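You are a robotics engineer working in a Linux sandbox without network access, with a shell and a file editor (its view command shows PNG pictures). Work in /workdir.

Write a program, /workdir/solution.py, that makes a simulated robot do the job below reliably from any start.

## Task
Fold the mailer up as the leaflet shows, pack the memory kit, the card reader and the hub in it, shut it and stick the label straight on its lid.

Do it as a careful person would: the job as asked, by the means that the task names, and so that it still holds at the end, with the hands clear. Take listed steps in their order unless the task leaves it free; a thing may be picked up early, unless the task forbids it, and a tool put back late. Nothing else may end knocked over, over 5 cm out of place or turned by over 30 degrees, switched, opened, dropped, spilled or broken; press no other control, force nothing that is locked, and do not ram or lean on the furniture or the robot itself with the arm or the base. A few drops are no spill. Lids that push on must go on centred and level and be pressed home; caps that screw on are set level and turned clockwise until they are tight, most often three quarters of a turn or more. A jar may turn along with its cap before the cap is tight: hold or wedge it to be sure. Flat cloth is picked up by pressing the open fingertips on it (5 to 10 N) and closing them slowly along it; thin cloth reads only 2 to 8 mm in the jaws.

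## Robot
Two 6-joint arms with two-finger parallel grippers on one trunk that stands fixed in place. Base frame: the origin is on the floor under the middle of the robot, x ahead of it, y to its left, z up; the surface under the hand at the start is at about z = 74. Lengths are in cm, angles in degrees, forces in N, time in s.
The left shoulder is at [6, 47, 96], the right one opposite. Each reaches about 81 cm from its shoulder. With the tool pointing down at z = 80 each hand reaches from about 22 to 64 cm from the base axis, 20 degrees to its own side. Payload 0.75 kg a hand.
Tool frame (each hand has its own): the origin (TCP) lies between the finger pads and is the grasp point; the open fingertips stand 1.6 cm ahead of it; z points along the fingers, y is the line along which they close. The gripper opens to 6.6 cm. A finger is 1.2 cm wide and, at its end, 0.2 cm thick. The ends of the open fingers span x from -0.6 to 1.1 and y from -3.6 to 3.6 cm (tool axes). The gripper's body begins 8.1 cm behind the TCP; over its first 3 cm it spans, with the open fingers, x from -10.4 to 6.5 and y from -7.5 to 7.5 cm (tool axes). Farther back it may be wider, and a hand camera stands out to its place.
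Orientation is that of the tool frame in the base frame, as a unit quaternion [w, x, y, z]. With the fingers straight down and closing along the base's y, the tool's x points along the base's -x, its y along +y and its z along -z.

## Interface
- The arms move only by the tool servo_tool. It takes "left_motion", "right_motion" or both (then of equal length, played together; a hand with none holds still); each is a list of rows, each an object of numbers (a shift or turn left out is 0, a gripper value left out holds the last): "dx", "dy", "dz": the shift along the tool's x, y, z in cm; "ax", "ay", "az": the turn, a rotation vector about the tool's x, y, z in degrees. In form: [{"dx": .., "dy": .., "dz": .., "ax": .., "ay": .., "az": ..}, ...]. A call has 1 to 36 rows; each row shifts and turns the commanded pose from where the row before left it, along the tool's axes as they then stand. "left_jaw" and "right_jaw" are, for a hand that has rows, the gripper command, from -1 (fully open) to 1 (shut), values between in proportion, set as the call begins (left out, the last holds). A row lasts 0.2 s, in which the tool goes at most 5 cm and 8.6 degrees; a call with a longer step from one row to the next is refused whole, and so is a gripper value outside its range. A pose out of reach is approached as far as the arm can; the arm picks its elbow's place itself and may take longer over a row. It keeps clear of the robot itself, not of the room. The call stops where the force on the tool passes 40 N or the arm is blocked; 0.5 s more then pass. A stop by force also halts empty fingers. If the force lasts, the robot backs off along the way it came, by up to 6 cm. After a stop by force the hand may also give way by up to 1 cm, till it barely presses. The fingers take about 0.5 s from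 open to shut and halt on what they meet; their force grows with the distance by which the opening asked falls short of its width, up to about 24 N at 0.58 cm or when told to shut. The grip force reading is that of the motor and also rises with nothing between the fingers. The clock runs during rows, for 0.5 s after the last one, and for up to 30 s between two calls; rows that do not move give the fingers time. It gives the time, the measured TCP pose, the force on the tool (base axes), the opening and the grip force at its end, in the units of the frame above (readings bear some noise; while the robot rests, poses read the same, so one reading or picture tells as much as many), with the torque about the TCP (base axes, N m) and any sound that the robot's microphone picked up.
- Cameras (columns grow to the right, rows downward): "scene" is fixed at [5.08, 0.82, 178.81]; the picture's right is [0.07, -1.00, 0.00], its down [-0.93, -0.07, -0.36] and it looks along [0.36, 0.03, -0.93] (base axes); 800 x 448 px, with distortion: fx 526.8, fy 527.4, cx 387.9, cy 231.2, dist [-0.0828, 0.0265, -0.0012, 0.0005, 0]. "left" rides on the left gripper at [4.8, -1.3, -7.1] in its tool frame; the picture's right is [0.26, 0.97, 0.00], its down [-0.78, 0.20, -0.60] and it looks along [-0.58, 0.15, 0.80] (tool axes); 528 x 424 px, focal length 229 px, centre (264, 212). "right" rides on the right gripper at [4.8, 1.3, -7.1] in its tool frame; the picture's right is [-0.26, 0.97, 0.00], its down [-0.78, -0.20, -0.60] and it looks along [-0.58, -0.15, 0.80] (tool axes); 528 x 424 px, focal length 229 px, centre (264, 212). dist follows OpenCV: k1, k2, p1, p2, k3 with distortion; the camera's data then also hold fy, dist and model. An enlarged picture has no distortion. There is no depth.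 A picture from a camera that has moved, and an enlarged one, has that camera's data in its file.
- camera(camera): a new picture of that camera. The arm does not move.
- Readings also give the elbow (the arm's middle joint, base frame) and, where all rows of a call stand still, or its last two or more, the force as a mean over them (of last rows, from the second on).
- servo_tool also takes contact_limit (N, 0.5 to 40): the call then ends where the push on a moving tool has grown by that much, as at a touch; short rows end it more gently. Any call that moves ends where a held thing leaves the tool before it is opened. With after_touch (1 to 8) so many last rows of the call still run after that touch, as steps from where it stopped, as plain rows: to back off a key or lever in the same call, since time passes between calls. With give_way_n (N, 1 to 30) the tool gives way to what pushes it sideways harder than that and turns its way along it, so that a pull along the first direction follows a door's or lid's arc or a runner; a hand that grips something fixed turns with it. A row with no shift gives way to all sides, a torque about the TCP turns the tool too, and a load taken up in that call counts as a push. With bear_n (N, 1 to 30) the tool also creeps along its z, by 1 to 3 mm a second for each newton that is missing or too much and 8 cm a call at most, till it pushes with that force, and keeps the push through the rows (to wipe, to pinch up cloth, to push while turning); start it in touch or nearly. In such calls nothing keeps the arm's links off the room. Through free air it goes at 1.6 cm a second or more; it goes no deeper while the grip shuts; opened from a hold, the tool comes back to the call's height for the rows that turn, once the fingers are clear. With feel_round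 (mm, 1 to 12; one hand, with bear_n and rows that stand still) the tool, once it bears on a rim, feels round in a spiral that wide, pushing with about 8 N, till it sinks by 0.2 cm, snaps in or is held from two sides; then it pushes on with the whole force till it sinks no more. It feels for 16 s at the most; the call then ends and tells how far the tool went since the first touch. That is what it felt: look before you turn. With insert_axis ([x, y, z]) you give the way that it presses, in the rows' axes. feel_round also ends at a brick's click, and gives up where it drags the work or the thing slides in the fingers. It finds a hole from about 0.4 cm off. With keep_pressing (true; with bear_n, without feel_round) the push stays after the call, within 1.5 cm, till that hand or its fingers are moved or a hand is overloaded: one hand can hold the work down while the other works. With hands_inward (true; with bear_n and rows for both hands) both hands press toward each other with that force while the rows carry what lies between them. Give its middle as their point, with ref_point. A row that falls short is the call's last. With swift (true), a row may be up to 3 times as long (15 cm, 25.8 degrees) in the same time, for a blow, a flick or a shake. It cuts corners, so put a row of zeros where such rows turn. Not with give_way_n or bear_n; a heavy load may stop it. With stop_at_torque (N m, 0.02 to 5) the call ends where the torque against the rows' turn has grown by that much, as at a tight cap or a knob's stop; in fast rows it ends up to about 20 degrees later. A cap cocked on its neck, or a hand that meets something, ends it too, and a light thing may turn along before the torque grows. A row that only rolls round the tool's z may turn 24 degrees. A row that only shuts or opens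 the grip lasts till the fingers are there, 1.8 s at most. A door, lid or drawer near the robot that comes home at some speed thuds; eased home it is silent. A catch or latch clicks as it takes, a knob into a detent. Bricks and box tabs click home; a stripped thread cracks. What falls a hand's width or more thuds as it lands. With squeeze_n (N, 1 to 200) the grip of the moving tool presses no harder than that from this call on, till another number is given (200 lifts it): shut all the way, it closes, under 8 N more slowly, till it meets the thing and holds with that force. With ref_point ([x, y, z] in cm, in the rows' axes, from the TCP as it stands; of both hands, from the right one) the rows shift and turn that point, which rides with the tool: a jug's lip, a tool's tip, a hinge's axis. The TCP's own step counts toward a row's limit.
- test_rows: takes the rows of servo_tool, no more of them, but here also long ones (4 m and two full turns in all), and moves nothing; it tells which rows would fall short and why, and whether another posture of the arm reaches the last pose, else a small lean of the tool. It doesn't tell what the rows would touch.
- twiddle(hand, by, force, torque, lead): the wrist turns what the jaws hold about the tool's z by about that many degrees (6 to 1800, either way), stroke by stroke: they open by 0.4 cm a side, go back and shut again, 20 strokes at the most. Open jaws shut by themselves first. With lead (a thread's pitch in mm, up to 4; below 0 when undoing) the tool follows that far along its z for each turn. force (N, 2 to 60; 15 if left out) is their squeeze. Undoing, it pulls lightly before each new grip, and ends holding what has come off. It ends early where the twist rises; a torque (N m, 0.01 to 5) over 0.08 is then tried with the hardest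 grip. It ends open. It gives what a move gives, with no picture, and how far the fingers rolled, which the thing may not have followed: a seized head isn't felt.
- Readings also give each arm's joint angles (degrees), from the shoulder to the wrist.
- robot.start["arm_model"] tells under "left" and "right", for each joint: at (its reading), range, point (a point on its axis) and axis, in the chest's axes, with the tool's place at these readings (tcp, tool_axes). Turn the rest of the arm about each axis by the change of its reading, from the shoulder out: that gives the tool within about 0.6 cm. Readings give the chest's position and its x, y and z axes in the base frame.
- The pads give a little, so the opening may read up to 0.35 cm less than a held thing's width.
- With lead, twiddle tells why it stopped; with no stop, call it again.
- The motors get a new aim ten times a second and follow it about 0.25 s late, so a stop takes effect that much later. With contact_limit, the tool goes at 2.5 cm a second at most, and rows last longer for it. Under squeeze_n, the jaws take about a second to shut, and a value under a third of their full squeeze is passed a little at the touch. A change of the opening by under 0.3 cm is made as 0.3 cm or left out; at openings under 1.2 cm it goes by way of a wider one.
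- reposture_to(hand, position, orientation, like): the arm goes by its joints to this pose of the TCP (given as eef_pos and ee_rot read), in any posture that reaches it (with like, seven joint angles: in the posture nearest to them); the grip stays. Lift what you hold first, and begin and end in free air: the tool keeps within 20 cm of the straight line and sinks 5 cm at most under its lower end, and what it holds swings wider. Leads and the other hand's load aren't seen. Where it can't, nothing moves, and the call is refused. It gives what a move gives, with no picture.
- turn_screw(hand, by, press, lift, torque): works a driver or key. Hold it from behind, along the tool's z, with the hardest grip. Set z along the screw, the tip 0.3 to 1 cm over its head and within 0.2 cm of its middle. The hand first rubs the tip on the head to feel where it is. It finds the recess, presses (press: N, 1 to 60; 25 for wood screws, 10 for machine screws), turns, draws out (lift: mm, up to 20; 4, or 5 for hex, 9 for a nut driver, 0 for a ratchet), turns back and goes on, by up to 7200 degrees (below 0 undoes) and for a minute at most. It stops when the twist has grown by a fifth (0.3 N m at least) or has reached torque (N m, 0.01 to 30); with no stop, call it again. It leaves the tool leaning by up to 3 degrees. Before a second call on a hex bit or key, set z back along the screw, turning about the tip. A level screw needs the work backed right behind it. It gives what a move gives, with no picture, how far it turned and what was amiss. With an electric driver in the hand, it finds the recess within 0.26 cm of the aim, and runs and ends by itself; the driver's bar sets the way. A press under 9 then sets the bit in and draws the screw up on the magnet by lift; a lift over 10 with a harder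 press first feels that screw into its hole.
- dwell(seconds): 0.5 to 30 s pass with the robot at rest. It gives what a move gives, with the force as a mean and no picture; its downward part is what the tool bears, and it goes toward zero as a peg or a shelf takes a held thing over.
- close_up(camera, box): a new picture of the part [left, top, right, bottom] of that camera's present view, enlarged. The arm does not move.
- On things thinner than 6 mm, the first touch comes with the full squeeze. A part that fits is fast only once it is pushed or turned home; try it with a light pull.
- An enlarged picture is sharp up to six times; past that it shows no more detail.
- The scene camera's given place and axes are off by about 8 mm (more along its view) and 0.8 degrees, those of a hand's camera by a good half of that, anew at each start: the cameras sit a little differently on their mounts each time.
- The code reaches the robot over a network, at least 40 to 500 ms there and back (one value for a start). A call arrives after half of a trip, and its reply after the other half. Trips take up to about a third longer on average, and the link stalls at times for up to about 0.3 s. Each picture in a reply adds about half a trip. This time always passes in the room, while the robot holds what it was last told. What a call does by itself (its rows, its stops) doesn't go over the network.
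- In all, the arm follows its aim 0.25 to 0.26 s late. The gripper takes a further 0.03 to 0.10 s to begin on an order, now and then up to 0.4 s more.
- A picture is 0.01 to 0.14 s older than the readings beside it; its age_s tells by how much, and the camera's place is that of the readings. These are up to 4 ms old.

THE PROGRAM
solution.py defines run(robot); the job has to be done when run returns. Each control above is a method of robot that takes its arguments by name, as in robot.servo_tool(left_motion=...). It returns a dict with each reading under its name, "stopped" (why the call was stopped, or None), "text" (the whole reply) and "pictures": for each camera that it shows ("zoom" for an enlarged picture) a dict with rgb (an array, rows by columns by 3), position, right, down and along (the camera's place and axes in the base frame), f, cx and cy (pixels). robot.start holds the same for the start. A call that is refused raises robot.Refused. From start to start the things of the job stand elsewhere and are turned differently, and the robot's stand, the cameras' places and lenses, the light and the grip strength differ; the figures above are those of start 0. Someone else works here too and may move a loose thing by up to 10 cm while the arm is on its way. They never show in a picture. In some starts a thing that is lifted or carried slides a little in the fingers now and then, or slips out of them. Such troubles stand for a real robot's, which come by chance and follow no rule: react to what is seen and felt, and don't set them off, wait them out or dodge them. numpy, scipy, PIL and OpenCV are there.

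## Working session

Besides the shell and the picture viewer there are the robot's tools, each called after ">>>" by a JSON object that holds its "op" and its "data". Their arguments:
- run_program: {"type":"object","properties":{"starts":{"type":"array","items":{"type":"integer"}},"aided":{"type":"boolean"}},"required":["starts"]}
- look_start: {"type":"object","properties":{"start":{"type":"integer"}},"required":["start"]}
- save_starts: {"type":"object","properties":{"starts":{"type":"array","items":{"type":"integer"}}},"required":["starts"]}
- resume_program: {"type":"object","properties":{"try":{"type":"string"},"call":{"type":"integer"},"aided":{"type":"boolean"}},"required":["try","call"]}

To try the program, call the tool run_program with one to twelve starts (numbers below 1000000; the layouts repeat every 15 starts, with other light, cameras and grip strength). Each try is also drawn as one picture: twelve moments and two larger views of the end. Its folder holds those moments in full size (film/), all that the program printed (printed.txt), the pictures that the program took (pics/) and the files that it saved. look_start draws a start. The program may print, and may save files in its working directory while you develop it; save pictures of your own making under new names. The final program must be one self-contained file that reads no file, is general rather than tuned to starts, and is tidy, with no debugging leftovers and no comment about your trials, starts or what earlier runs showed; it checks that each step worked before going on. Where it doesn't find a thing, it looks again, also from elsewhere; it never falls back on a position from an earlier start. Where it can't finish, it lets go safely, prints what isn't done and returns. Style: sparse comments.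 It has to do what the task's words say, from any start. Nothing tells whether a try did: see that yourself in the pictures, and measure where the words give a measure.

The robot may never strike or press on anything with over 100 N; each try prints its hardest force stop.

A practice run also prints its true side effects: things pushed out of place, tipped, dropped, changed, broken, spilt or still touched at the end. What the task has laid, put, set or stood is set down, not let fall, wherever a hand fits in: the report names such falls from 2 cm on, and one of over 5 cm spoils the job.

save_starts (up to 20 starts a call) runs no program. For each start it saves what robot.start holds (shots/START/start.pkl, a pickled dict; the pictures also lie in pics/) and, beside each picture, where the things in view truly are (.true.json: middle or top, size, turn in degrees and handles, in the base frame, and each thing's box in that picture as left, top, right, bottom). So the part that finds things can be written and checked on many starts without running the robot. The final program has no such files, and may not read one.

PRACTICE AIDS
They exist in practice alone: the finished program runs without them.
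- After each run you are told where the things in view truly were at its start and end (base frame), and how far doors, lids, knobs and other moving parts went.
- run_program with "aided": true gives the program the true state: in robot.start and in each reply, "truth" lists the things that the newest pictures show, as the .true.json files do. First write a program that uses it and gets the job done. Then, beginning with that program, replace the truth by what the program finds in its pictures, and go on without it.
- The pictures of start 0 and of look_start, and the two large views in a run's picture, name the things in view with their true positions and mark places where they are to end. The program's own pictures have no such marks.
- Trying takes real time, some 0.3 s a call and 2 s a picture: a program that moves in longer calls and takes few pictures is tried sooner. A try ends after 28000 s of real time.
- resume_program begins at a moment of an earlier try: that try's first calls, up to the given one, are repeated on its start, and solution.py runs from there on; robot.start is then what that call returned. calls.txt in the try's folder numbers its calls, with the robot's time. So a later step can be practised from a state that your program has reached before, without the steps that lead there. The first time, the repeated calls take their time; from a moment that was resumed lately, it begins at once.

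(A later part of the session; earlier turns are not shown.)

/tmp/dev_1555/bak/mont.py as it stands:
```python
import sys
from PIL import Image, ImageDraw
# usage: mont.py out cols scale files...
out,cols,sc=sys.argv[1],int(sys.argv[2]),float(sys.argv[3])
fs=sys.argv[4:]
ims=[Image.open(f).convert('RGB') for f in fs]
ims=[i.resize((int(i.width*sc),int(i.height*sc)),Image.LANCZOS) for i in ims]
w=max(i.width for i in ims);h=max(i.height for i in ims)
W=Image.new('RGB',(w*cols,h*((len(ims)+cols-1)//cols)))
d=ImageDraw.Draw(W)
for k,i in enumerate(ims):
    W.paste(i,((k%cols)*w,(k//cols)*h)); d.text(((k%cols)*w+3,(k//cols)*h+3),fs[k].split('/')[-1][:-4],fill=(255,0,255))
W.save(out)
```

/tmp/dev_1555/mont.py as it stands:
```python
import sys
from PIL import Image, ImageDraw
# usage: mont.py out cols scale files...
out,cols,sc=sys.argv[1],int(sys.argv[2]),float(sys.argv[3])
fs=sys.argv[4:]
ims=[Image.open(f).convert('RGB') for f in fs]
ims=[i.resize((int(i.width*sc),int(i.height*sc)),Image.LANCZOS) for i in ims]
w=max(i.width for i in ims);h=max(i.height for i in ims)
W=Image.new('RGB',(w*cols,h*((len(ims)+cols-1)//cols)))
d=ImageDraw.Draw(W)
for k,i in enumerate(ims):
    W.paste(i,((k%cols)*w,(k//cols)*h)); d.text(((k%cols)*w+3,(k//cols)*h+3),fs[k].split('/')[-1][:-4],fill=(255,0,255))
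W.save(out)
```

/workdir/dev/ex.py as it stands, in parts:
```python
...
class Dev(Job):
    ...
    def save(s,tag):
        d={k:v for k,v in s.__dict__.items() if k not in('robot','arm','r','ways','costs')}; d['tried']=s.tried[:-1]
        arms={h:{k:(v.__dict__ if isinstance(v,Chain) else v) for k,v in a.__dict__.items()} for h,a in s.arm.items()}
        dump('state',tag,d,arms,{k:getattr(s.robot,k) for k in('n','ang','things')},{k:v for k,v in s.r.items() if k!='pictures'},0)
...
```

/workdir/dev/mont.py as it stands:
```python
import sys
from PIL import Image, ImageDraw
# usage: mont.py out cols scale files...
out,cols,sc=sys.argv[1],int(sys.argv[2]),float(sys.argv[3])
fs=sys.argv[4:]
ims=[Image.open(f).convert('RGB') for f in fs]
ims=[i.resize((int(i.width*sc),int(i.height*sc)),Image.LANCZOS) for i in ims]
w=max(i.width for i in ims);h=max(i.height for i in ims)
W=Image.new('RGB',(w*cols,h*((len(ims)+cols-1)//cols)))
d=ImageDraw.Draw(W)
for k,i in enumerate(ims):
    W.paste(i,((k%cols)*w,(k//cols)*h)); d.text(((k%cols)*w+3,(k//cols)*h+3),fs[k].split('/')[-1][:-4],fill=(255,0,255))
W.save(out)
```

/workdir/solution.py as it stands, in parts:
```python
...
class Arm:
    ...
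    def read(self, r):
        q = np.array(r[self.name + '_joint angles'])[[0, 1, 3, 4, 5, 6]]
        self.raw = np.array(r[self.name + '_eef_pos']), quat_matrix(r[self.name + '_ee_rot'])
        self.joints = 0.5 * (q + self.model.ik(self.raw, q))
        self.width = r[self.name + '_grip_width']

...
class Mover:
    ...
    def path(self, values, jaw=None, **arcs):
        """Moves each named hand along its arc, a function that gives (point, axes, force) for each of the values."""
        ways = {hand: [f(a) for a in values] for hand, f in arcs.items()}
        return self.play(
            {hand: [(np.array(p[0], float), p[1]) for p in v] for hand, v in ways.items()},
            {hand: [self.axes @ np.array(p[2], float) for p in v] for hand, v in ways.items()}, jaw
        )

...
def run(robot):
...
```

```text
truly, at the start (base frame, cm): mailer middle [38.7, 5.8, 74.1], turned -56.0 degrees; memory kit middle [45.8, 43.3, 75.2], turned -101.0 degrees; mailer inside top [39.1, 6.0, 74.3], turned -56.0 degrees; card reader middle [38.3, 44.7, 75.2], turned -101.0 degrees; hub middle [30.9, 46.2, 75.2], turned -101.0 degrees; label middle [45.8, -33.6, 81.5], turned -78.0 degrees; mailer front wall middle [31.6, 0.9, 74.1], turned to 0.0 degrees (shut 90.0, open 0.0); mailer right front ear middle [38.1, -8.4, 74.1], turned to -0.0 degrees (shut 90.0, open 0.0); mailer left front ear middle [25.3, 10.4, 74.1], turned to -0.0 degrees (shut 90.0, open 0.0); mailer right outer wall middle [45.8, -4.6, 74.1], turned to -0.0 degrees (shut 90.0, open 0.0); mailer left outer wall middle [31.6, 16.2, 74.1], turned to -0.0 degrees (shut 90.0, open 0.0); mailer right wall top middle [47.8, -7.6, 74.1], turned to 0.0 degrees (shut 90.0, open 0.0); mailer left wall top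 middle [29.6, 19.2, 74.1], turned to 0.0 degrees (shut 90.0, open 0.0); mailer back wall middle [45.9, 10.7, 74.1], turned to -0.0 degrees (shut 90.0, open 0.0); mailer right inner wall middle [49.8, -10.5, 74.1], turned to 0.0 degrees (shut 90.0, open 0.0); mailer right back ear middle [52.2, 1.2, 74.1], turned to 0.0 degrees (shut 90.0, open 0.0)
truly, at the end (base frame, cm): mailer middle [34.6, 4.8, 74.1], turned -84.0 degrees; label middle [34.7, 3.8, 80.6], turned -83.0 degrees; mailer right wall top middle [35.6, -4.1, 80.6], turned to 93.9 degrees (shut 90.0, open 0.0); mailer left wall top middle [33.6, 13.8, 80.6], turned to 93.6 degrees (shut 90.0, open 0.0); mailer right outer wall middle [35.7, -4.5, 77.4], turned to 89.6 degrees (shut 90.0, open 0.0); mailer right lid wing middle [35.7, -3.4, 78.0], turned to 89.1 degrees (shut 90.0, open 0.0); mailer left outer wall middle [33.6, 14.1, 77.4], turned to 89.6 degrees (shut 90.0, open 0.0); mailer left lid wing middle [33.9, 12.9, 78.0], turned to 91.7 degrees (shut 90.0, open 0.0); mailer right inner wall middle [35.6, -3.8, 77.4], turned to 85.5 degrees (shut 90.0, open 0.0); mailer left inner wall middle [33.7, 13.4, 77.4], turned to 85.8 degrees (shut 90.0, open 0.0); mailer lid middle [34.7, 4.8, 80.4], turned to 91.5 degrees (shut 90.0, open 0.0); mailer front wall middle [29.2, 4.2, 77.4], turned to 89.4 degrees (shut 90.0, open 0.0); mailer back wall middle [39.9, 5.4, 77.4], turned to 91.0 degrees (shut 90.0, open 0.0); label feeder middle [50.0, -32.7, 77.7], turned -78.0 degrees; order tray middle [38.3, 44.7, 74.4], turned -101.0 degrees
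truly, parts that move: mailer front wall turns from 90 (shut) to 0 (open) degrees: 0 at the start, 0 to 145.8 on the way, 89.4 at the end; mailer right front ear turns from 90 (shut) to 0 (open) degrees: -0 at the start, -25.6 to 167.7 on the way, 89.5 at the end; mailer left front ear turns from 90 (shut) to 0 (open) degrees: -0 at the start, -25.6 to 171.4 on the way, 89.5 at the end; mailer right outer wall turns from 90 (shut) to 0 (open) degrees: -0 at the start, -0 to 90.4 on the way, 89.6 at the end; mailer left outer wall turns from 90 (shut) to 0 (open) degrees: -0 at the start, -0.8 to 90.5 on the way, 89.6 at the end; mailer right wall top turns from 90 (shut) to 0 (open) degrees: 0 at the start, -0.3 to 99.3 on the way, 93.9 at the end; mailer left wall top turns from 90 (shut) to 0 (open) degrees: 0 at the start, 0 to 98.7 on the way, 93.6 at the end; mailer back wall turns from 90 (shut) to 0 (open) degrees: -0 at the start, -0 to 113.8 on the way, 91 at the end

start 223: the program ran to its end; ended at 1311 s after 777 calls; force stops 0; side effects: none; picture: runs/139_start223/film.png
truly, at the start (base frame, cm): mailer middle [41.7, 14.4, 74.1], turned -57.0 degrees; memory kit middle [61.6, 52.7, 75.2], turned -75.0 degrees; mailer inside top [42.0, 14.6, 74.3], turned -57.0 degrees; card reader middle [54.3, 50.8, 75.2], turned -75.0 degrees; hub middle [46.9, 48.8, 75.2], turned -75.0 degrees; label middle [39.1, -28.4, 81.5], turned -52.0 degrees; mailer front wall middle [34.5, 9.7, 74.1], turned to 0.0 degrees (shut 90.0, open 0.0); mailer right front ear middle [40.8, 0.2, 74.1], turned to -0.0 degrees (shut 90.0, open 0.0); mailer left front ear middle [28.3, 19.3, 74.1], turned to -0.0 degrees (shut 90.0, open 0.0); mailer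 right outer wall middle [48.6, 3.9, 74.1], turned to -0.0 degrees (shut 90.0, open 0.0); mailer right wall top middle [50.5, 0.9, 74.1], turned to 0.0 degrees (shut 90.0, open 0.0); mailer left outer wall middle [34.8, 25.0, 74.1], turned to -0.0 degrees (shut 90.0, open 0.0); mailer right inner wall middle [52.5, -2.1, 74.1], turned to 0.0 degrees (shut 90.0, open 0.0); mailer left inner wall middle [30.9, 30.9, 74.1], turned to 0.0 degrees (shut 90.0, open 0.0); mailer left wall top middle [32.8, 28.0, 74.1], turned to 0.0 degrees (shut 90.0, open 0.0); mailer back wall middle [48.9, 19.2, 74.1], turned to -0.0 degrees (shut 90.0, open 0.0)
truly, at the end (base frame, cm): mailer middle [32.6, 7.6, 74.1], turned -88.0 degrees; label middle [32.9, 6.8, 80.6], turned -88.0 degrees; mailer right wall top middle [32.9, -1.4, 80.6], turned to 93.6 degrees (shut 90.0, open 0.0); mailer left wall top middle [32.2, 16.6, 80.6], turned to 93.7 degrees (shut 90.0, open 0.0); mailer right outer wall middle [32.9, -1.7, 77.4], turned to 89.6 degrees (shut 90.0, open 0.0); mailer left outer wall middle [32.2, 17.0, 77.4], turned to 89.6 degrees (shut 90.0, open 0.0); mailer right lid wing middle [33.0, -0.5, 78.0], turned to 91.5 degrees (shut 90.0, open 0.0); mailer right inner wall middle [32.9, -1.0, 77.4], turned to 85.8 degrees (shut 90.0, open 0.0); mailer left lid wing middle [32.4, 15.7, 78.0], turned to 92.1 degrees (shut 90.0, open 0.0); mailer left inner wall middle [32.2, 16.3, 77.4], turned to 85.6 degrees (shut 90.0, open 0.0); mailer lid middle [32.6, 7.6, 80.4], turned to 91.5 degrees (shut 90.0, open 0.0); mailer front wall middle [27.1, 7.4, 77.4], turned to 89.4 degrees (shut 90.0, open 0.0); mailer tuck flap middle [27.4, 7.4, 77.3], turned to 88.1 degrees (shut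 90.0, open 0.0); mailer back wall middle [37.9, 7.8, 77.4], turned to 91.0 degrees (shut 90.0, open 0.0); label feeder middle [42.6, -25.8, 77.7], turned -52.0 degrees; order tray middle [54.3, 50.8, 74.4], turned -75.0 degrees
truly, parts that move: mailer front wall turns from 90 (shut) to 0 (open) degrees: 0 at the start, 0 to 145.6 on the way, 89.4 at the end; mailer right front ear turns from 90 (shut) to 0 (open) degrees: -0 at the start, -25.1 to 168.6 on the way, 89.5 at the end; mailer left front ear turns from 90 (shut) to 0 (open) degrees: -0 at the start, -25.1 to 165.9 on the way, 89.5 at the end; mailer right outer wall turns from 90 (shut) to 0 (open) degrees: -0 at the start, -0 to 90.4 on the way, 89.6 at the end; mailer right wall top turns from 90 (shut) to 0 (open) degrees: 0 at the start, 0 to 98.5 on the way, 93.6 at the end; mailer left outer wall turns from 90 (shut) to 0 (open) degrees: -0 at the start, -0 to 90.4 on the way, 89.6 at the end; mailer right inner wall turns from 90 (shut) to 0 (open) degrees: 0 at the start, 0 to 106.5 on the way, 85.8 at the end; mailer left inner wall turns from 90 (shut) to 0 (open) degrees: 0 at the start, 0 to 108.4 on the way, 85.6 at the end

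start 224: the program ran to its end; ended at 1578 s after 743 calls; force stops 0; side effects: none; picture: runs/139_start224/film.png
truly, at the start (base frame, cm): mailer middle [33.7, -0.5, 74.1], turned -118.0 degrees; memory kit middle [39.8, 47.2, 75.2], turned 44.0 degrees; mailer inside top [34.1, -0.7, 74.3], turned -118.0 degrees; card reader middle [45.1, 41.7, 75.2], turned 44.0 degrees; hub middle [50.3, 36.2, 75.2], turned 44.0 degrees; label middle [43.1, -30.4, 81.5], turned -96.0 degrees; mailer back wall middle [41.4, -4.5, 74.1], turned to -0.0 degrees (shut 90.0, open 0.0); mailer right outer wall middle [27.9, -11.7, 74.1], turned to -0.0 degrees (shut 90.0, open 0.0); mailer right back ear middle [36.0, -14.5, 74.1], turned to 0.0 degrees (shut 90.0, open 0.0); mailer front wall middle [26.1, 3.5, 74.1], turned to 0.0 degrees (shut 90.0, open 0.0); mailer right wall top middle [26.2, -14.9, 74.1], turned to 0.0 degrees (shut 90.0, open 0.0); mailer right front ear middle [20.9, -6.7, 74.1], turned to -0.0 degrees (shut 90.0, open 0.0); mailer lid middle [48.9, -8.4, 74.1], turned to -0.0 degrees (shut 90.0, open 0.0); mailer left back ear middle [46.5, 5.6, 74.1], turned to 0.0 degrees (shut 90.0, open 0.0); mailer right lid wing middle [44.0, -17.8, 74.1], turned to 0.0 degrees (shut 90.0, open 0.0); mailer left outer wall middle [39.5, 10.7, 74.1], turned to -0.0 degrees (shut 90.0, open 0.0)
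truly, at the end (base frame, cm): mailer middle [33.6, 8.3, 74.2], turned -91.0 degrees; memory kit middle [39.8, 47.2, 75.2], turned 44.0 degrees; mailer inside top [34.0, 8.3, 74.3], turned -91.0 degrees; card reader middle [45.1, 41.7, 75.2], turned 44.0 degrees; hub middle [50.3, 36.2, 75.2], turned 44.0 degrees; label middle [43.1, -30.4, 81.5], turned -96.0 degrees; mailer left lid wing middle [42.6, 18.7, 84.7], turned to -1.2 degrees (shut 90.0, open 0.0); mailer right lid wing middle [42.2, -2.5, 84.7], turned to -0.5 degrees (shut 90.0, open 0.0); mailer right wall top middle [33.3, -5.1, 79.6], turned to 39.3 degrees (shut 90.0, open 0.0); mailer left wall top middle [33.8, 17.3, 80.6], turned to 94.9 degrees (shut 90.0, open 0.0); mailer right inner wall middle [33.4, -1.9, 80.5], turned to 78.2 degrees (shut 90.0, open 0.0); mailer left outer wall middle [33.8, 17.7, 77.4], turned to 89.6 degrees (shut 90.0, open 0.0); mailer left inner wall middle [33.8, 16.9, 77.4], turned to 84.4 degrees (shut 90.0, open 0.0); mailer left front ear middle [30.8, 17.4, 77.3], turned to 89.5 degrees (shut 90.0, open 0.0); mailer right outer wall middle [33.3, -3.1, 76.7], turned to 51.4 degrees (shut 90.0, open 0.0); mailer left back ear middle [36.8, 17.2, 77.3], turned to 89.5 degrees (shut 90.0, open 0.0)
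truly, parts that move: mailer back wall turns from 90 (shut) to 0 (open) degrees: -0 at the start, -0 to 111.8 on the way, 89.2 at the end; mailer right outer wall turns from 90 (shut) to 0 (open) degrees: -0 at the start, -0 to 90.5 on the way, 51.4 at the end; mailer right back ear turns from 90 (shut) to 0 (open) degrees: 0 at the start, -42.2 to 161.9 on the way, 89.2 at the end; mailer front wall turns from 90 (shut) to 0 (open) degrees: 0 at the start, 0 to 149.3 on the way, 89.9 at the end; mailer right wall top turns from 90 (shut) to 0 (open) degrees: 0 at the start, -0.5 to 72.6 on the way, 39.3 at the end; mailer right front ear turns from 90 (shut) to 0 (open) degrees: -0 at the start, -35.5 to 172 on the way, 89 at the end; mailer lid turns from 90 (shut) to 0 (open) degrees: -0 at the start, -86 to 89.8 on the way, -38.4 at the end; mailer left back ear turns from 90 (shut) to 0 (open) degrees: 0 at the start, -78.8 to 164.1 on the way, 89.5 at the end
Stopped: locking the right side wall did not work.
Not done: locking the right side wall, folding the right wing, folding the left wing, folding the flap, packing the memory kit, packing the card reader, packing the hub, shutting the lid, sticking the label on

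start 225: the program ran to its end; ended at 1249 s after 752 calls; force stops 0; side effects: none; picture: runs/139_start225/film.png
truly, at the start (base frame, cm): mailer middle [33.1, 8.8, 74.1], turned -71.0 degrees; memory kit middle [41.6, 40.1, 75.2], turned 67.0 degrees; mailer inside top [33.4, 8.9, 74.3], turned -71.0 degrees; card reader middle [48.6, 37.1, 75.2], turned 67.0 degrees; hub middle [55.6, 34.1, 75.2], turned 67.0 degrees; label middle [46.3, -39.5, 81.5], turned -59.0 degrees; mailer right front ear middle [28.6, -4.7, 74.1], turned to -0.0 degrees (shut 90.0, open 0.0); mailer front wall middle [24.9, 6.1, 74.1], turned to 0.0 degrees (shut 90.0, open 0.0); mailer right outer wall middle [37.1, -3.1, 74.1], turned to -0.0 degrees (shut 90.0, open 0.0); mailer right wall top middle [38.2, -6.5, 74.1], turned to 0.0 degrees (shut 90.0, open 0.0); mailer right inner wall middle [39.3, -9.9, 74.1], turned to 0.0 degrees (shut 90.0, open 0.0); order tray middle [48.6, 37.1, 74.4], turned 67.0 degrees; mailer right back ear middle [44.8, 0.7, 74.1], turned to 0.0 degrees (shut 90.0, open 0.0); mailer back wall middle [41.3, 11.6, 74.1], turned to -0.0 degrees (shut 90.0, open 0.0); mailer left front ear middle [21.4, 16.9, 74.1], turned to -0.0 degrees (shut 90.0, open 0.0); mailer left lid wing middle [45.9, 24.3, 74.1], turned to 0.0 degrees (shut 90.0, open 0.0)
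truly, at the end (base frame, cm): mailer middle [35.0, 11.8, 74.1], turned -86.0 degrees; label middle [35.0, 10.9, 80.6], turned -86.0 degrees; mailer right wall top middle [35.6, 2.8, 80.7], turned to 84.4 degrees (shut 90.0, open 0.0); mailer left wall top middle [34.5, 20.8, 80.6], turned to 93.9 degrees (shut 90.0, open 0.0); mailer right outer wall middle [35.6, 2.5, 77.4], turned to 89.6 degrees (shut 90.0, open 0.0); mailer left outer wall middle [34.4, 21.1, 77.4], turned to 89.6 degrees (shut 90.0, open 0.0); mailer right lid wing middle [35.7, 3.6, 78.0], turned to 90.3 degrees (shut 90.0, open 0.0); mailer left lid wing middle [34.7, 20.0, 78.0], turned to 90.3 degrees (shut 90.0, open 0.0); mailer right inner wall middle [35.6, 3.2, 77.5], turned to 94.9 degrees (shut 90.0, open 0.0); mailer left inner wall middle [34.5, 20.4, 77.4], turned to 85.5 degrees (shut 90.0, open 0.0); mailer lid middle [35.1, 11.8, 80.4], turned to 91.5 degrees (shut 90.0, open 0.0); mailer front wall middle [29.6, 11.5, 77.4], turned to 89.4 degrees (shut 90.0, open 0.0); mailer tuck flap middle [29.9, 11.5, 77.3], turned to 88.1 degrees (shut 90.0, open 0.0); mailer back wall middle [40.3, 12.1, 77.4], turned to 91.0 degrees (shut 90.0, open 0.0); order tray middle [48.6, 37.1, 74.4], turned 67.0 degrees; label feeder middle [50.0, -37.3, 77.7], turned -59.0 degrees
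truly, parts that move: mailer right front ear turns from 90 (shut) to 0 (open) degrees: -0 at the start, -14.2 to 172 on the way, 89.5 at the end; mailer front wall turns from 90 (shut) to 0 (open) degrees: 0 at the start, 0 to 141.8 on the way, 89.4 at the end; mailer right outer wall turns from 90 (shut) to 0 (open) degrees: -0 at the start, -0 to 90.4 on the way, 89.6 at the end; mailer right wall top turns from 90 (shut) to 0 (open) degrees: 0 at the start, -0.6 to 98.3 on the way, 84.4 at the end; mailer right inner wall turns from 90 (shut) to 0 (open) degrees: 0 at the start, 0 to 103.4 on the way, 94.9 at the end; mailer right back ear turns from 90 (shut) to 0 (open) degrees: 0 at the start, -61.1 to 163.1 on the way, 89.5 at the end; mailer back wall turns from 90 (shut) to 0 (open) degrees: -0 at the start, -0 to 114.3 on the way, 91 at the end; mailer left front ear turns from 90 (shut) to 0 (open) degrees: -0 at the start, -14.2 to 167.1 on the way, 89.5 at the end

start 226: the program ran to its end; ended at 1234 s after 724 calls; force stops 0; side effects: none; picture: runs/139_start226/film.png
truly, at the start (base frame, cm): mailer middle [36.8, 7.6, 74.1], turned -113.0 degrees; memory kit middle [42.1, 39.2, 75.2], turned 92.0 degrees; mailer inside top [37.2, 7.4, 74.3], turned -113.0 degrees; card reader middle [49.7, 39.4, 75.2], turned 92.0 degrees; hub middle [57.3, 39.6, 75.2], turned 92.0 degrees; label middle [43.1, -29.7, 81.5], turned -119.0 degrees; mailer right outer wall middle [31.9, -4.0, 74.1], turned to -0.0 degrees (shut 90.0, open 0.0); mailer right back ear middle [40.2, -6.2, 74.1], turned to 0.0 degrees (shut 90.0, open 0.0); mailer right wall top middle [30.5, -7.3, 74.1], turned to 0.0 degrees (shut 90.0, open 0.0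); mailer right inner wall middle [29.1, -10.6, 74.1], turned to 0.0 degrees (shut 90.0, open 0.0); mailer right front ear middle [24.5, 0.4, 74.1], turned to -0.0 degrees (shut 90.0, open 0.0); mailer back wall middle [44.8, 4.2, 74.1], turned to -0.0 degrees (shut 90.0, open 0.0); order tray middle [49.7, 39.4, 74.4], turned 92.0 degrees; mailer right lid wing middle [48.5, -8.8, 74.1], turned to 0.0 degrees (shut 90.0, open 0.0); mailer front wall middle [28.9, 10.9, 74.1], turned to 0.0 degrees (shut 90.0, open 0.0); mailer lid middle [52.6, 0.9, 74.1], turned to -0.0 degrees (shut 90.0, open 0.0)
truly, at the end (base frame, cm): mailer middle [34.4, 9.0, 74.1], turned -86.0 degrees; label middle [34.8, 8.3, 80.6], turned -87.0 degrees; mailer right wall top middle [35.0, 0.0, 80.6], turned to 93.7 degrees (shut 90.0, open 0.0); mailer left wall top middle [33.8, 18.0, 80.6], turned to 93.9 degrees (shut 90.0, open 0.0); mailer right outer wall middle [35.0, -0.4, 77.4], turned to 89.6 degrees (shut 90.0, open 0.0); mailer left outer wall middle [33.7, 18.3, 77.4], turned to 89.6 degrees (shut 90.0, open 0.0); mailer right lid wing middle [35.1, 0.8, 78.0], turned to 90.1 degrees (shut 90.0, open 0.0); mailer left lid wing middle [34.0, 17.1, 78.0], turned to 91.3 degrees (shut 90.0, open 0.0); mailer right inner wall middle [34.9, 0.3, 77.4], turned to 85.6 degrees (shut 90.0, open 0.0); mailer left inner wall middle [33.8, 17.6, 77.4], turned to 85.4 degrees (shut 90.0, open 0.0); mailer lid middle [34.4, 9.0, 80.4], turned to 91.5 degrees (shut 90.0, open 0.0); mailer front wall middle [28.9, 8.6, 77.4], turned to 89.4 degrees (shut 90.0, open 0.0); mailer tuck flap middle [29.2, 8.6, 77.3], turned to 88.1 degrees (shut 90.0, open 0.0); mailer back wall middle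 [39.7, 9.3, 77.4], turned to 91.0 degrees (shut 90.0, open 0.0); order tray middle [49.6, 39.5, 74.4], turned 91.0 degrees; label feeder middle [46.8, -31.8, 77.7], turned -119.0 degrees
truly, parts that move: mailer right outer wall turns from 90 (shut) to 0 (open) degrees: -0 at the start, -0 to 90.4 on the way, 89.6 at the end; mailer right back ear turns from 90 (shut) to 0 (open) degrees: 0 at the start, -78 to 161.9 on the way, 89.5 at the end; mailer right wall top turns from 90 (shut) to 0 (open) degrees: 0 at the start, 0 to 98.2 on the way, 93.7 at the end; mailer right inner wall turns from 90 (shut) to 0 (open) degrees: 0 at the start, 0 to 106.4 on the way, 85.6 at the end; mailer right front ear turns from 90 (shut) to 0 (open) degrees: -0 at the start, -41.8 to 170.6 on the way, 89.5 at the end; mailer back wall turns from 90 (shut) to 0 (open) degrees: -0 at the start, -0 to 116 on the way, 91 at the end; mailer right lid wing turns from 90 (shut) to 0 (open) degrees: 0 at the start, -1.4 to 172 on the way, 90.1 at the end; mailer front wall turns from 90 (shut) to 0 (open) degrees: 0 at the start, 0 to 150.8 on the way, 89.4 at the end

start 227: the program ran to its end; ended at 1209 s after 727 calls; force stops 1, the hardest at 41 N; side effects: none; picture: runs/139_start227/film.png
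truly, at the start (base frame, cm): mailer middle [32.4, 0.1, 74.1], turned -94.0 degrees; memory kit middle [29.1, 39.7, 75.2], turned 102.0 degrees; mailer inside top [32.8, 0.1, 74.3], turned -94.0 degrees; card reader middle [36.6, 41.2, 75.2], turned 102.0 degrees; hub middle [44.0, 42.7, 75.2], turned 102.0 degrees; label middle [35.8, -39.3, 81.5], turned -52.0 degrees; order tray middle [36.6, 41.2, 74.4], turned 102.0 degrees; mailer back wall middle [41.1, -0.5, 74.1], turned to -0.0 degrees (shut 90.0, open 0.0); mailer right outer wall middle [31.4, -12.4, 74.1], turned to -0.0 degrees (shut 90.0, open 0.0); mailer right back ear middle [40.0, -11.9, 74.1], turned to 0.0 degrees (shut 90.0, open 0.0); mailer right wall top middle [31.1, -16.0, 74.1], turned to 0.0 degrees (shut 90.0, open 0.0); mailer left inner wall middle [34.0, 19.8, 74.1], turned to 0.0 degrees (shut 90.0, open 0.0); mailer front wall middle [23.8, 0.8, 74.1], turned to 0.0 degrees (shut 90.0, open 0.0); mailer right front ear middle [23.0, -10.5, 74.1], turned to -0.0 degrees (shut 90.0, open 0.0); mailer right inner wall middle [30.9, -19.5, 74.1], turned to 0.0 degrees (shut 90.0, open 0.0); mailer lid middle [49.5, -1.2, 74.1], turned to -0.0 degrees (shut 90.0, open 0.0)
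truly, at the end (base frame, cm): mailer middle [34.4, 9.1, 74.1], turned -88.0 degrees; label middle [34.3, 8.4, 80.6], turned -88.0 degrees; mailer right wall top middle [34.7, 0.1, 80.6], turned to 93.8 degrees (shut 90.0, open 0.0); mailer left wall top middle [34.0, 18.1, 80.6], turned to 94.0 degrees (shut 90.0, open 0.0); mailer right outer wall middle [34.7, -0.3, 77.4], turned to 89.6 degrees (shut 90.0, open 0.0); mailer right lid wing middle [34.8, 0.9, 78.0], turned to 89.3 degrees (shut 90.0, open 0.0); mailer left outer wall middle [34.0, 18.4, 77.4], turned to 89.6 degrees (shut 90.0, open 0.0); mailer right inner wall middle [34.7, 0.5, 77.4], turned to 85.6 degrees (shut 90.0, open 0.0); mailer left lid wing middle [34.2, 17.2, 78.0], turned to 91.1 degrees (shut 90.0, open 0.0); mailer left inner wall middle [34.1, 17.7, 77.4], turned to 85.4 degrees (shut 90.0, open 0.0); mailer lid middle [34.4, 9.1, 80.4], turned to 91.5 degrees (shut 90.0, open 0.0); mailer front wall middle [28.9, 8.9, 77.4], turned to 89.4 degrees (shut 90.0, open 0.0); mailer tuck flap middle [29.2, 8.9, 77.3], turned to 88.1 degrees (shut 90.0, open 0.0); order tray middle [36.6, 41.2, 74.4], turned 102.0 degrees; mailer back wall middle [39.7, 9.3, 77.4], turned to 91.0 degrees (shut 90.0, open 0.0); label feeder middle [39.2, -36.6, 77.7], turned -52.0 degrees
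truly, parts that move: mailer back wall turns from 90 (shut) to 0 (open) degrees: -0 at the start, -0 to 114.3 on the way, 91 at the end; mailer right outer wall turns from 90 (shut) to 0 (open) degrees: -0 at the start, -0.8 to 90.4 on the way, 89.6 at the end; mailer right back ear turns from 90 (shut) to 0 (open) degrees: 0 at the start, -37.6 to 162.8 on the way, 89.5 at the end; mailer right wall top turns from 90 (shut) to 0 (open) degrees: 0 at the start, 0 to 99.4 on the way, 93.8 at the end; mailer left inner wall turns from 90 (shut) to 0 (open) degrees: 0 at the start, 0 to 106.7 on the way, 85.4 at the end; mailer front wall turns from 90 (shut) to 0 (open) degrees: 0 at the start, 0 to 143.1 on the way, 89.4 at the end; mailer right front ear turns from 90 (shut) to 0 (open) degrees: -0 at the start, -18.2 to 172 on the way, 89.5 at the end; mailer right inner wall turns from 90 (shut) to 0 (open) degrees: 0 at the start, 0 to 104.1 on the way, 85.6 at the end

start 228: the program ran to its end; ended at 1238 s after 727 calls; force stops 0; side effects: none; picture: runs/139_start228/film.png
truly, at the start (base frame, cm): mailer middle [35.4, 11.3, 74.1], turned -87.0 degrees; memory kit middle [45.4, 42.0, 75.2], turned 82.0 degrees; mailer inside top [35.8, 11.4, 74.3], turned -87.0 degrees; card reader middle [52.9, 40.9, 75.2], turned 82.0 degrees; hub middle [60.5, 39.9, 75.2], turned 82.0 degrees; label middle [32.9, -32.3, 81.5], turned -95.0 degrees; mailer left inner wall middle [34.5, 31.0, 74.1], turned to 0.0 degrees (shut 90.0, open 0.0); mailer left wall top middle [34.6, 27.5, 74.1], turned to 0.0 degrees (shut 90.0, open 0.0); mailer left outer wall middle [34.8, 23.9, 74.1], turned to -0.0 degrees (shut 90.0, open 0.0); mailer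 left front ear middle [26.3, 22.3, 74.1], turned to -0.0 degrees (shut 90.0, open 0.0); mailer left back ear middle [43.3, 23.1, 74.1], turned to 0.0 degrees (shut 90.0, open 0.0); mailer right front ear middle [27.4, -0.4, 74.1], turned to -0.0 degrees (shut 90.0, open 0.0); mailer right outer wall middle [35.9, -1.2, 74.1], turned to -0.0 degrees (shut 90.0, open 0.0); mailer right wall top middle [36.1, -4.8, 74.1], turned to 0.0 degrees (shut 90.0, open 0.0); order tray middle [52.9, 40.9, 74.4], turned 82.0 degrees; mailer right inner wall middle [36.3, -8.4, 74.1], turned to 0.0 degrees (shut 90.0, open 0.0)
truly, at the end (base frame, cm): mailer middle [36.2, 10.3, 74.1], turned -86.0 degrees; label middle [36.1, 9.5, 80.6], turned -85.0 degrees; mailer right wall top middle [36.9, 1.3, 80.7], turned to 84.7 degrees (shut 90.0, open 0.0); mailer left wall top middle [35.5, 19.3, 80.6], turned to 93.7 degrees (shut 90.0, open 0.0); mailer right outer wall middle [37.0, 1.0, 77.4], turned to 89.6 degrees (shut 90.0, open 0.0); mailer left outer wall middle [35.5, 19.6, 77.4], turned to 89.6 degrees (shut 90.0, open 0.0); mailer right lid wing middle [37.0, 2.2, 78.0], turned to 91.2 degrees (shut 90.0, open 0.0); mailer right inner wall middle [36.9, 1.7, 77.5], turned to 94.6 degrees (shut 90.0, open 0.0); mailer left lid wing middle [35.8, 18.4, 78.0], turned to 92.2 degrees (shut 90.0, open 0.0); mailer left inner wall middle [35.6, 18.9, 77.4], turned to 85.6 degrees (shut 90.0, open 0.0); mailer lid middle [36.3, 10.3, 80.4], turned to 91.5 degrees (shut 90.0, open 0.0); mailer front wall middle [30.8, 9.9, 77.4], turned to 89.4 degrees (shut 90.0, open 0.0); mailer back wall middle [41.6, 10.7, 77.4], turned to 91.0 degrees (shut 90.0, open 0.0); label feeder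 middle [37.2, -32.7, 77.7], turned -95.0 degrees; order tray middle [52.9, 40.9, 74.4], turned 82.0 degrees; mailer leaflet middle [77.5, 5.1, 87.3], turned -86.0 degrees
truly, parts that move: mailer left inner wall turns from 90 (shut) to 0 (open) degrees: 0 at the start, 0 to 104.7 on the way, 85.6 at the end; mailer left wall top turns from 90 (shut) to 0 (open) degrees: 0 at the start, -0.5 to 98.9 on the way, 93.7 at the end; mailer left outer wall turns from 90 (shut) to 0 (open) degrees: -0 at the start, -0 to 90.4 on the way, 89.6 at the end; mailer left front ear turns from 90 (shut) to 0 (open) degrees: -0 at the start, -17.9 to 167.3 on the way, 89.5 at the end; mailer left back ear turns from 90 (shut) to 0 (open) degrees: 0 at the start, -78.1 to 164.4 on the way, 89.5 at the end; mailer right front ear turns from 90 (shut) to 0 (open) degrees: -0 at the start, -17.9 to 172 on the way, 89.5 at the end; mailer right outer wall turns from 90 (shut) to 0 (open) degrees: -0 at the start, -1 to 90.4 on the way, 89.6 at the end; mailer right wall top turns from 90 (shut) to 0 (open) degrees: 0 at the start, -0.6 to 98.5 on the way, 84.7 at the end

start 229: the program ran to its end; ended at 1386 s after 820 calls; force stops 0; side effects: none; picture: runs/139_start229/film.png
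truly, at the start (base frame, cm): mailer middle [37.6, 14.1, 74.1], turned -63.0 degrees; memory kit middle [42.9, 51.1, 75.2], turned -125.0 degrees; mailer inside top [38.0, 14.3, 74.3], turned -63.0 degrees; card reader middle [36.7, 55.5, 75.2], turned -125.0 degrees; hub middle [30.5, 59.9, 75.2], turned -125.0 degrees; label middle [43.3, -23.1, 81.5], turned -122.0 degrees; mailer front wall middle [30.0, 10.1, 74.1], turned to 0.0 degrees (shut 90.0, open 0.0); mailer right front ear middle [35.3, 0.1, 74.1], turned to -0.0 degrees (shut 90.0, open 0.0); mailer right outer wall middle [43.4, 2.9, 74.1], turned to -0.0 degrees (shut 90.0, open 0.0); mailer left front ear middle [24.8, 20.3, 74.1], turned to -0.0 degrees (shut 90.0, open 0.0); mailer right wall top middle [45.1, -0.3, 74.1], turned to 0.0 degrees (shut 90.0, open 0.0); mailer right inner wall middle [46.7, -3.4, 74.1], turned to 0.0 degrees (shut 90.0, open 0.0); mailer left outer wall middle [31.8, 25.3, 74.1], turned to -0.0 degrees (shut 90.0, open 0.0); mailer back wall middle [45.3, 18.1, 74.1], turned to -0.0 degrees (shut 90.0, open 0.0); mailer right back ear middle [50.4, 7.9, 74.1], turned to 0.0 degrees (shut 90.0, open 0.0); mailer left inner wall middle [28.6, 31.6, 74.1], turned to 0.0 degrees (shut 90.0, open 0.0)
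truly, at the end (base frame, cm): mailer middle [35.2, 8.7, 74.1], turned -86.0 degrees; label middle [35.3, 8.3, 80.6], turned -86.0 degrees; mailer right wall top middle [35.8, -0.3, 80.6], turned to 93.8 degrees (shut 90.0, open 0.0); mailer left wall top middle [34.6, 17.7, 80.6], turned to 92.1 degrees (shut 90.0, open 0.0); mailer right outer wall middle [35.8, -0.7, 77.4], turned to 89.6 degrees (shut 90.0, open 0.0); mailer left outer wall middle [34.5, 18.0, 77.4], turned to 89.6 degrees (shut 90.0, open 0.0); mailer right lid wing middle [35.9, 0.5, 78.0], turned to 91.0 degrees (shut 90.0, open 0.0); mailer left lid wing middle [34.8, 16.8, 78.0], turned to 91.3 degrees (shut 90.0, open 0.0); mailer right inner wall middle [35.7, 0.0, 77.4], turned to 85.6 degrees (shut 90.0, open 0.0); mailer left inner wall middle [34.6, 17.3, 77.4], turned to 87.3 degrees (shut 90.0, open 0.0); mailer lid middle [35.2, 8.7, 80.4], turned to 91.5 degrees (shut 90.0, open 0.0); mailer front wall middle [29.7, 8.3, 77.4], turned to 89.4 degrees (shut 90.0, open 0.0); mailer back wall middle [40.5, 9.0, 77.4], turned to 91.0 degrees (shut 90.0, open 0.0); label feeder middle [47.0, -25.3, 77.7], turned -122.0 degrees; order tray middle [36.7, 55.5, 74.4], turned -125.0 degrees
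truly, parts that move: mailer front wall turns from 90 (shut) to 0 (open) degrees: 0 at the start, 0 to 139.8 on the way, 89.4 at the end; mailer right front ear turns from 90 (shut) to 0 (open) degrees: -0 at the start, -10 to 172 on the way, 89.5 at the end; mailer right outer wall turns from 90 (shut) to 0 (open) degrees: -0 at the start, -0 to 90.4 on the way, 89.6 at the end; mailer left front ear turns from 90 (shut) to 0 (open) degrees: -0 at the start, -10 to 167.7 on the way, 89.5 at the end; mailer right wall top turns from 90 (shut) to 0 (open) degrees: 0 at the start, -0.9 to 98.2 on the way, 93.8 at the end; mailer right inner wall turns from 90 (shut) to 0 (open) degrees: 0 at the start, -0.1 to 106.1 on the way, 85.6 at the end; mailer left outer wall turns from 90 (shut) to 0 (open) degrees: -0 at the start, -0 to 90.5 on the way, 89.6 at the end; mailer back wall turns from 90 (shut) to 0 (open) degrees: -0 at the start, -0 to 114 on the way, 91 at the end

start 230: the program ran to its end; ended at 1329 s after 722 calls; force stops 0; side effects: none; picture: runs/139_start230/film.png
truly, at the start (base frame, cm): mailer middle [34.3, 8.9, 74.1], turned -129.0 degrees; memory kit middle [45.7, 40.2, 75.2], turned 146.0 degrees; mailer inside top [34.6, 8.6, 74.3], turned -129.0 degrees; card reader middle [50.0, 46.5, 75.2], turned 146.0 degrees; hub middle [54.2, 52.8, 75.2], turned 146.0 degrees; label middle [45.6, -25.8, 81.5], turned -100.0 degrees; mailer right outer wall middle [26.4, -1.0, 74.1], turned to -0.0 degrees (shut 90.0, open 0.0); mailer right wall top middle [24.2, -3.8, 74.1], turned to 0.0 degrees (shut 90.0, open 0.0); mailer right back ear middle [33.8, -5.3, 74.1], turned to 0.0 degrees (shut 90.0, open 0.0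); mailer right front ear middle [20.5, 5.3, 74.1], turned to -0.0 degrees (shut 90.0, open 0.0); mailer right inner wall middle [22.0, -6.5, 74.1], turned to 0.0 degrees (shut 90.0, open 0.0); mailer back wall middle [41.0, 3.5, 74.1], turned to -0.0 degrees (shut 90.0, open 0.0); mailer front wall middle [27.5, 14.3, 74.1], turned to 0.0 degrees (shut 90.0, open 0.0); mailer right lid wing middle [41.0, -10.1, 74.1], turned to 0.0 degrees (shut 90.0, open 0.0); mailer lid middle [47.7, -1.8, 74.1], turned to -0.0 degrees (shut 90.0, open 0.0); order tray middle [50.0, 46.5, 74.4], turned 146.0 degrees
truly, at the end (base frame, cm): mailer middle [34.8, 8.6, 74.1], turned -87.0 degrees; label middle [35.0, 7.8, 80.6], turned -86.0 degrees; mailer left wall top middle [34.3, 17.6, 80.6], turned to 94.0 degrees (shut 90.0, open 0.0); mailer right wall top middle [35.4, -0.4, 80.7], turned to 86.0 degrees (shut 90.0, open 0.0); mailer left outer wall middle [34.3, 17.9, 77.4], turned to 89.6 degrees (shut 90.0, open 0.0); mailer right outer wall middle [35.4, -0.7, 77.4], turned to 89.6 degrees (shut 90.0, open 0.0); mailer left lid wing middle [34.5, 16.7, 78.0], turned to 92.1 degrees (shut 90.0, open 0.0); mailer right lid wing middle [35.5, 0.4, 78.0], turned to 90.2 degrees (shut 90.0, open 0.0); mailer right front ear middle [32.3, -0.6, 77.3], turned to 89.5 degrees (shut 90.0, open 0.0); mailer left inner wall middle [34.3, 17.2, 77.4], turned to 85.4 degrees (shut 90.0, open 0.0); mailer right inner wall middle [35.4, 0.0, 77.5], turned to 93.3 degrees (shut 90.0, open 0.0); mailer lid middle [34.9, 8.6, 80.4], turned to 91.5 degrees (shut 90.0, open 0.0); mailer front wall middle [29.4, 8.3, 77.4], turned to 89.4 degrees (shut 90.0, open 0.0); mailer tuck flap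 middle [29.7, 8.3, 77.3], turned to 88.1 degrees (shut 90.0, open 0.0); mailer back wall middle [40.2, 8.9, 77.4], turned to 91.0 degrees (shut 90.0, open 0.0); label feeder middle [49.8, -26.5, 77.7], turned -100.0 degrees
truly, parts that move: mailer right outer wall turns from 90 (shut) to 0 (open) degrees: -0 at the start, -0.8 to 90.4 on the way, 89.6 at the end; mailer right wall top turns from 90 (shut) to 0 (open) degrees: 0 at the start, 0 to 99.2 on the way, 86 at the end; mailer right back ear turns from 90 (shut) to 0 (open) degrees: 0 at the start, -38.2 to 163.2 on the way, 89.7 at the end; mailer right front ear turns from 90 (shut) to 0 (open) degrees: -0 at the start, -22.9 to 171.2 on the way, 89.5 at the end; mailer right inner wall turns from 90 (shut) to 0 (open) degrees: 0 at the start, 0 to 109.2 on the way, 93.3 at the end; mailer back wall turns from 90 (shut) to 0 (open) degrees: -0 at the start, -0 to 112.8 on the way, 91 at the end; mailer front wall turns from 90 (shut) to 0 (open) degrees: 0 at the start, 0 to 144.8 on the way, 89.4 at the end; mailer right lid wing turns from 90 (shut) to 0 (open) degrees: 0 at the start, 0 to 172 on the way, 90.2 at the end
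```

```bash
cd /workdir/runs; cmp ../solution.py ../dev/final_v3.py && echo same; for d in 139_*; do echo "$d: printed=[$(head -c 80 $d/printed.txt | tr '\n' ' ')]"; done; grep close_up 139_start224/calls.txt | awk '{printf "%s ",$1}'; echo; cat > /workdir/dev/ends.py <<'E'
import glob,os,subprocess,sys
from PIL import Image
out=[]
for d in sorted(glob.glob('/workdir/runs/%s_*'%sys.argv[1])):
    if 'Stopped' in open(d+'/printed.txt').read(): continue
    fs=sorted(glob.glob(d+'/pics/*.png'),key=lambda f:int(os.path.basename(f).split('_')[0]))
    k=[os.path.basename(f).split('_')[1][:-4] for f in fs]
    i=[i for i in range(len(k)-4) if k[i:i+5]==['left','left','left','right','zoom']][-1]
    W=Image.new('RGB',(620,300)); W.paste(Image.open(fs[i+1]).crop((150,0,430,300)),(0,0)); W.paste(Image.open(fs[-4]).crop((0,0,340,300)),(280,0))
    W.save('/tmp/%s.png'%d[-3:]); out.append('/tmp/%s.png'%d[-3:])
subprocess.run(['python','/workdir/dev/mont.py','/tmp/ends.png','3','0.75']+out)
E
python /workdir/dev/ends.py 139; ls 139_start224/pics | grep png | sort -n | awk -F_ '$1>380 && $1<560' | tr '\n' ' '
```

```text
same
139_start219: printed=[]
139_start220: printed=[]
139_start221: printed=[]
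139_start222: printed=[]
139_start223: printed=[]
139_start224: printed=[Stopped: locking the right side wall did not work. Not done: locking the right s]
139_start225: printed=[]
139_start226: printed=[]
139_start227: printed=[]
139_start228: printed=[]
139_start229: printed=[]
139_start230: printed=[]
29 43 57 75 94 111 131 165 179 196 209 229 246 263 294 317 329 366 392 404 450 464 508 555 602 648 694 740 
411_left.png 412_right.png 414_left.png 415_right.png 416_zoom.png 442_right.png 443_zoom.png 455_right.png 456_zoom.png 499_left.png 500_right.png 502_left.png 503_right.png 504_zoom.png 516_left.png 517_right.png 518_zoom.png 559_left.png 
```

View /tmp/ends.png

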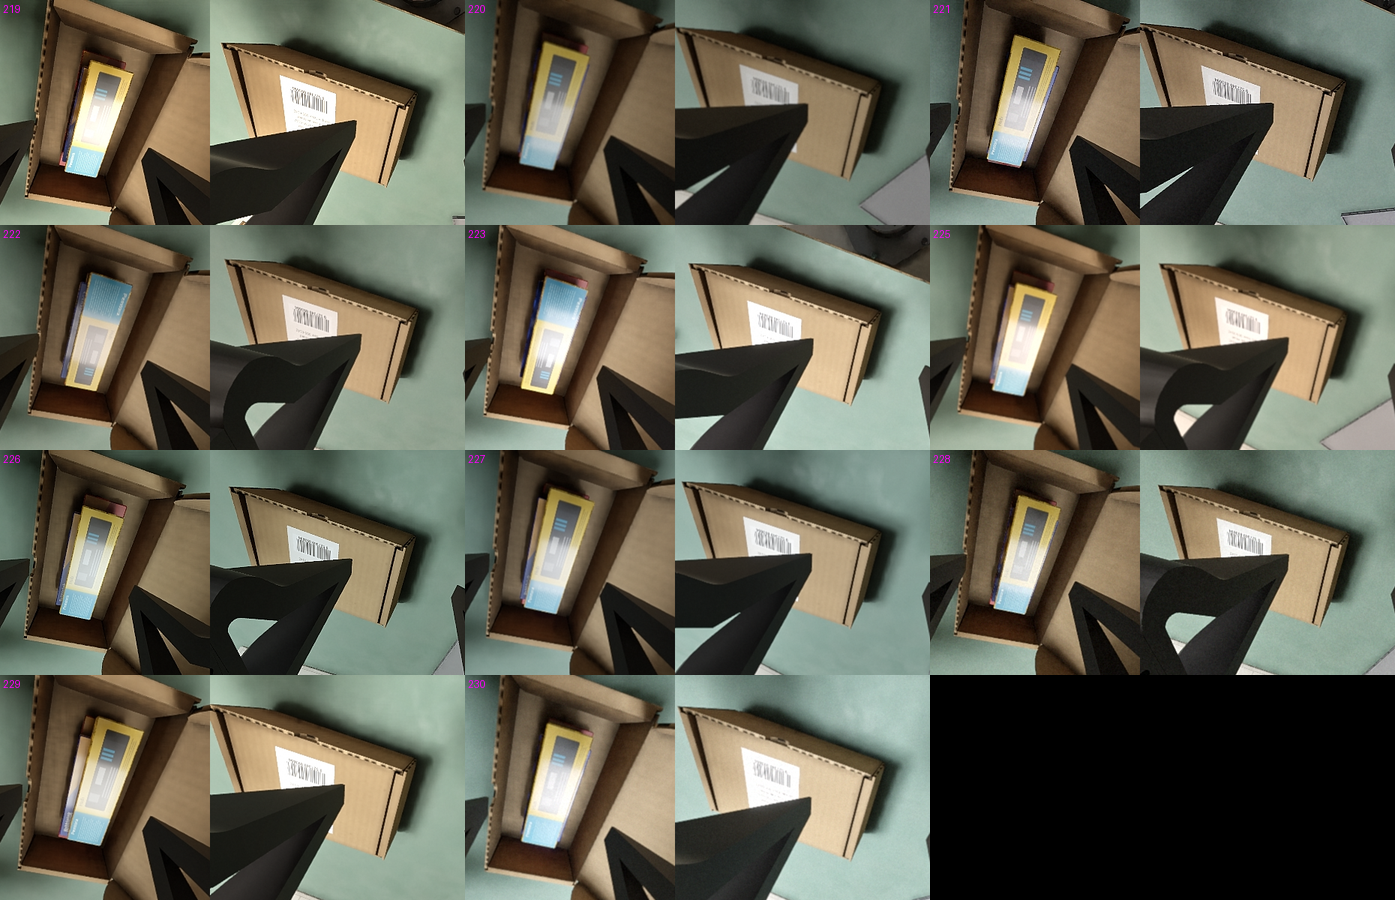

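```bash
cd /workdir/runs/139_start224; sed -n 400,452p calls.txt | awk '{printf "%s:%s:%s ",$1,$2,substr($4,1,1)}'; cd pics; python /workdir/dev/mont.py /tmp/a.png 3 0.7 442_right.png 455_right.png 456_zoom.png 500_right.png 503_right.png 504_zoom.png
```

```text
400:868.3:s 401:869.6:s 402:871.2:s 403:871.7:c 404:872.5:c 405:876.5:s 406:877.9:s 407:882.5:s 408:884.7:s 409:886.1:s 410:887.7:s 411:889.3:s 412:891.1:s 413:893.7:s 414:895.7:s 415:903.9:s 416:906.7:s 417:912.5:s 418:913.9:s 419:915.3:s 420:916.9:s 421:918.7:s 422:920.2:s 423:921.6:s 424:923.2:s 425:925.0:s 426:926.5:s 427:928.1:s 428:929.9:s 429:931.3:s 430:933.0:s 431:934.8:s 432:936.3:s 433:937.9:s 434:939.8:s 435:941.3:s 436:942.9:s 437:944.4:s 438:946.2:s 439:947.8:s 440:949.6:s 441:951.0:s 442:952.6:s 443:956.9:s 444:961.1:s 445:961.6:c 446:962.3:c 447:966.9:s 448:967.4:c 449:968.2:c 450:968.9:c 451:974.9:s 452:977.0:s 
```

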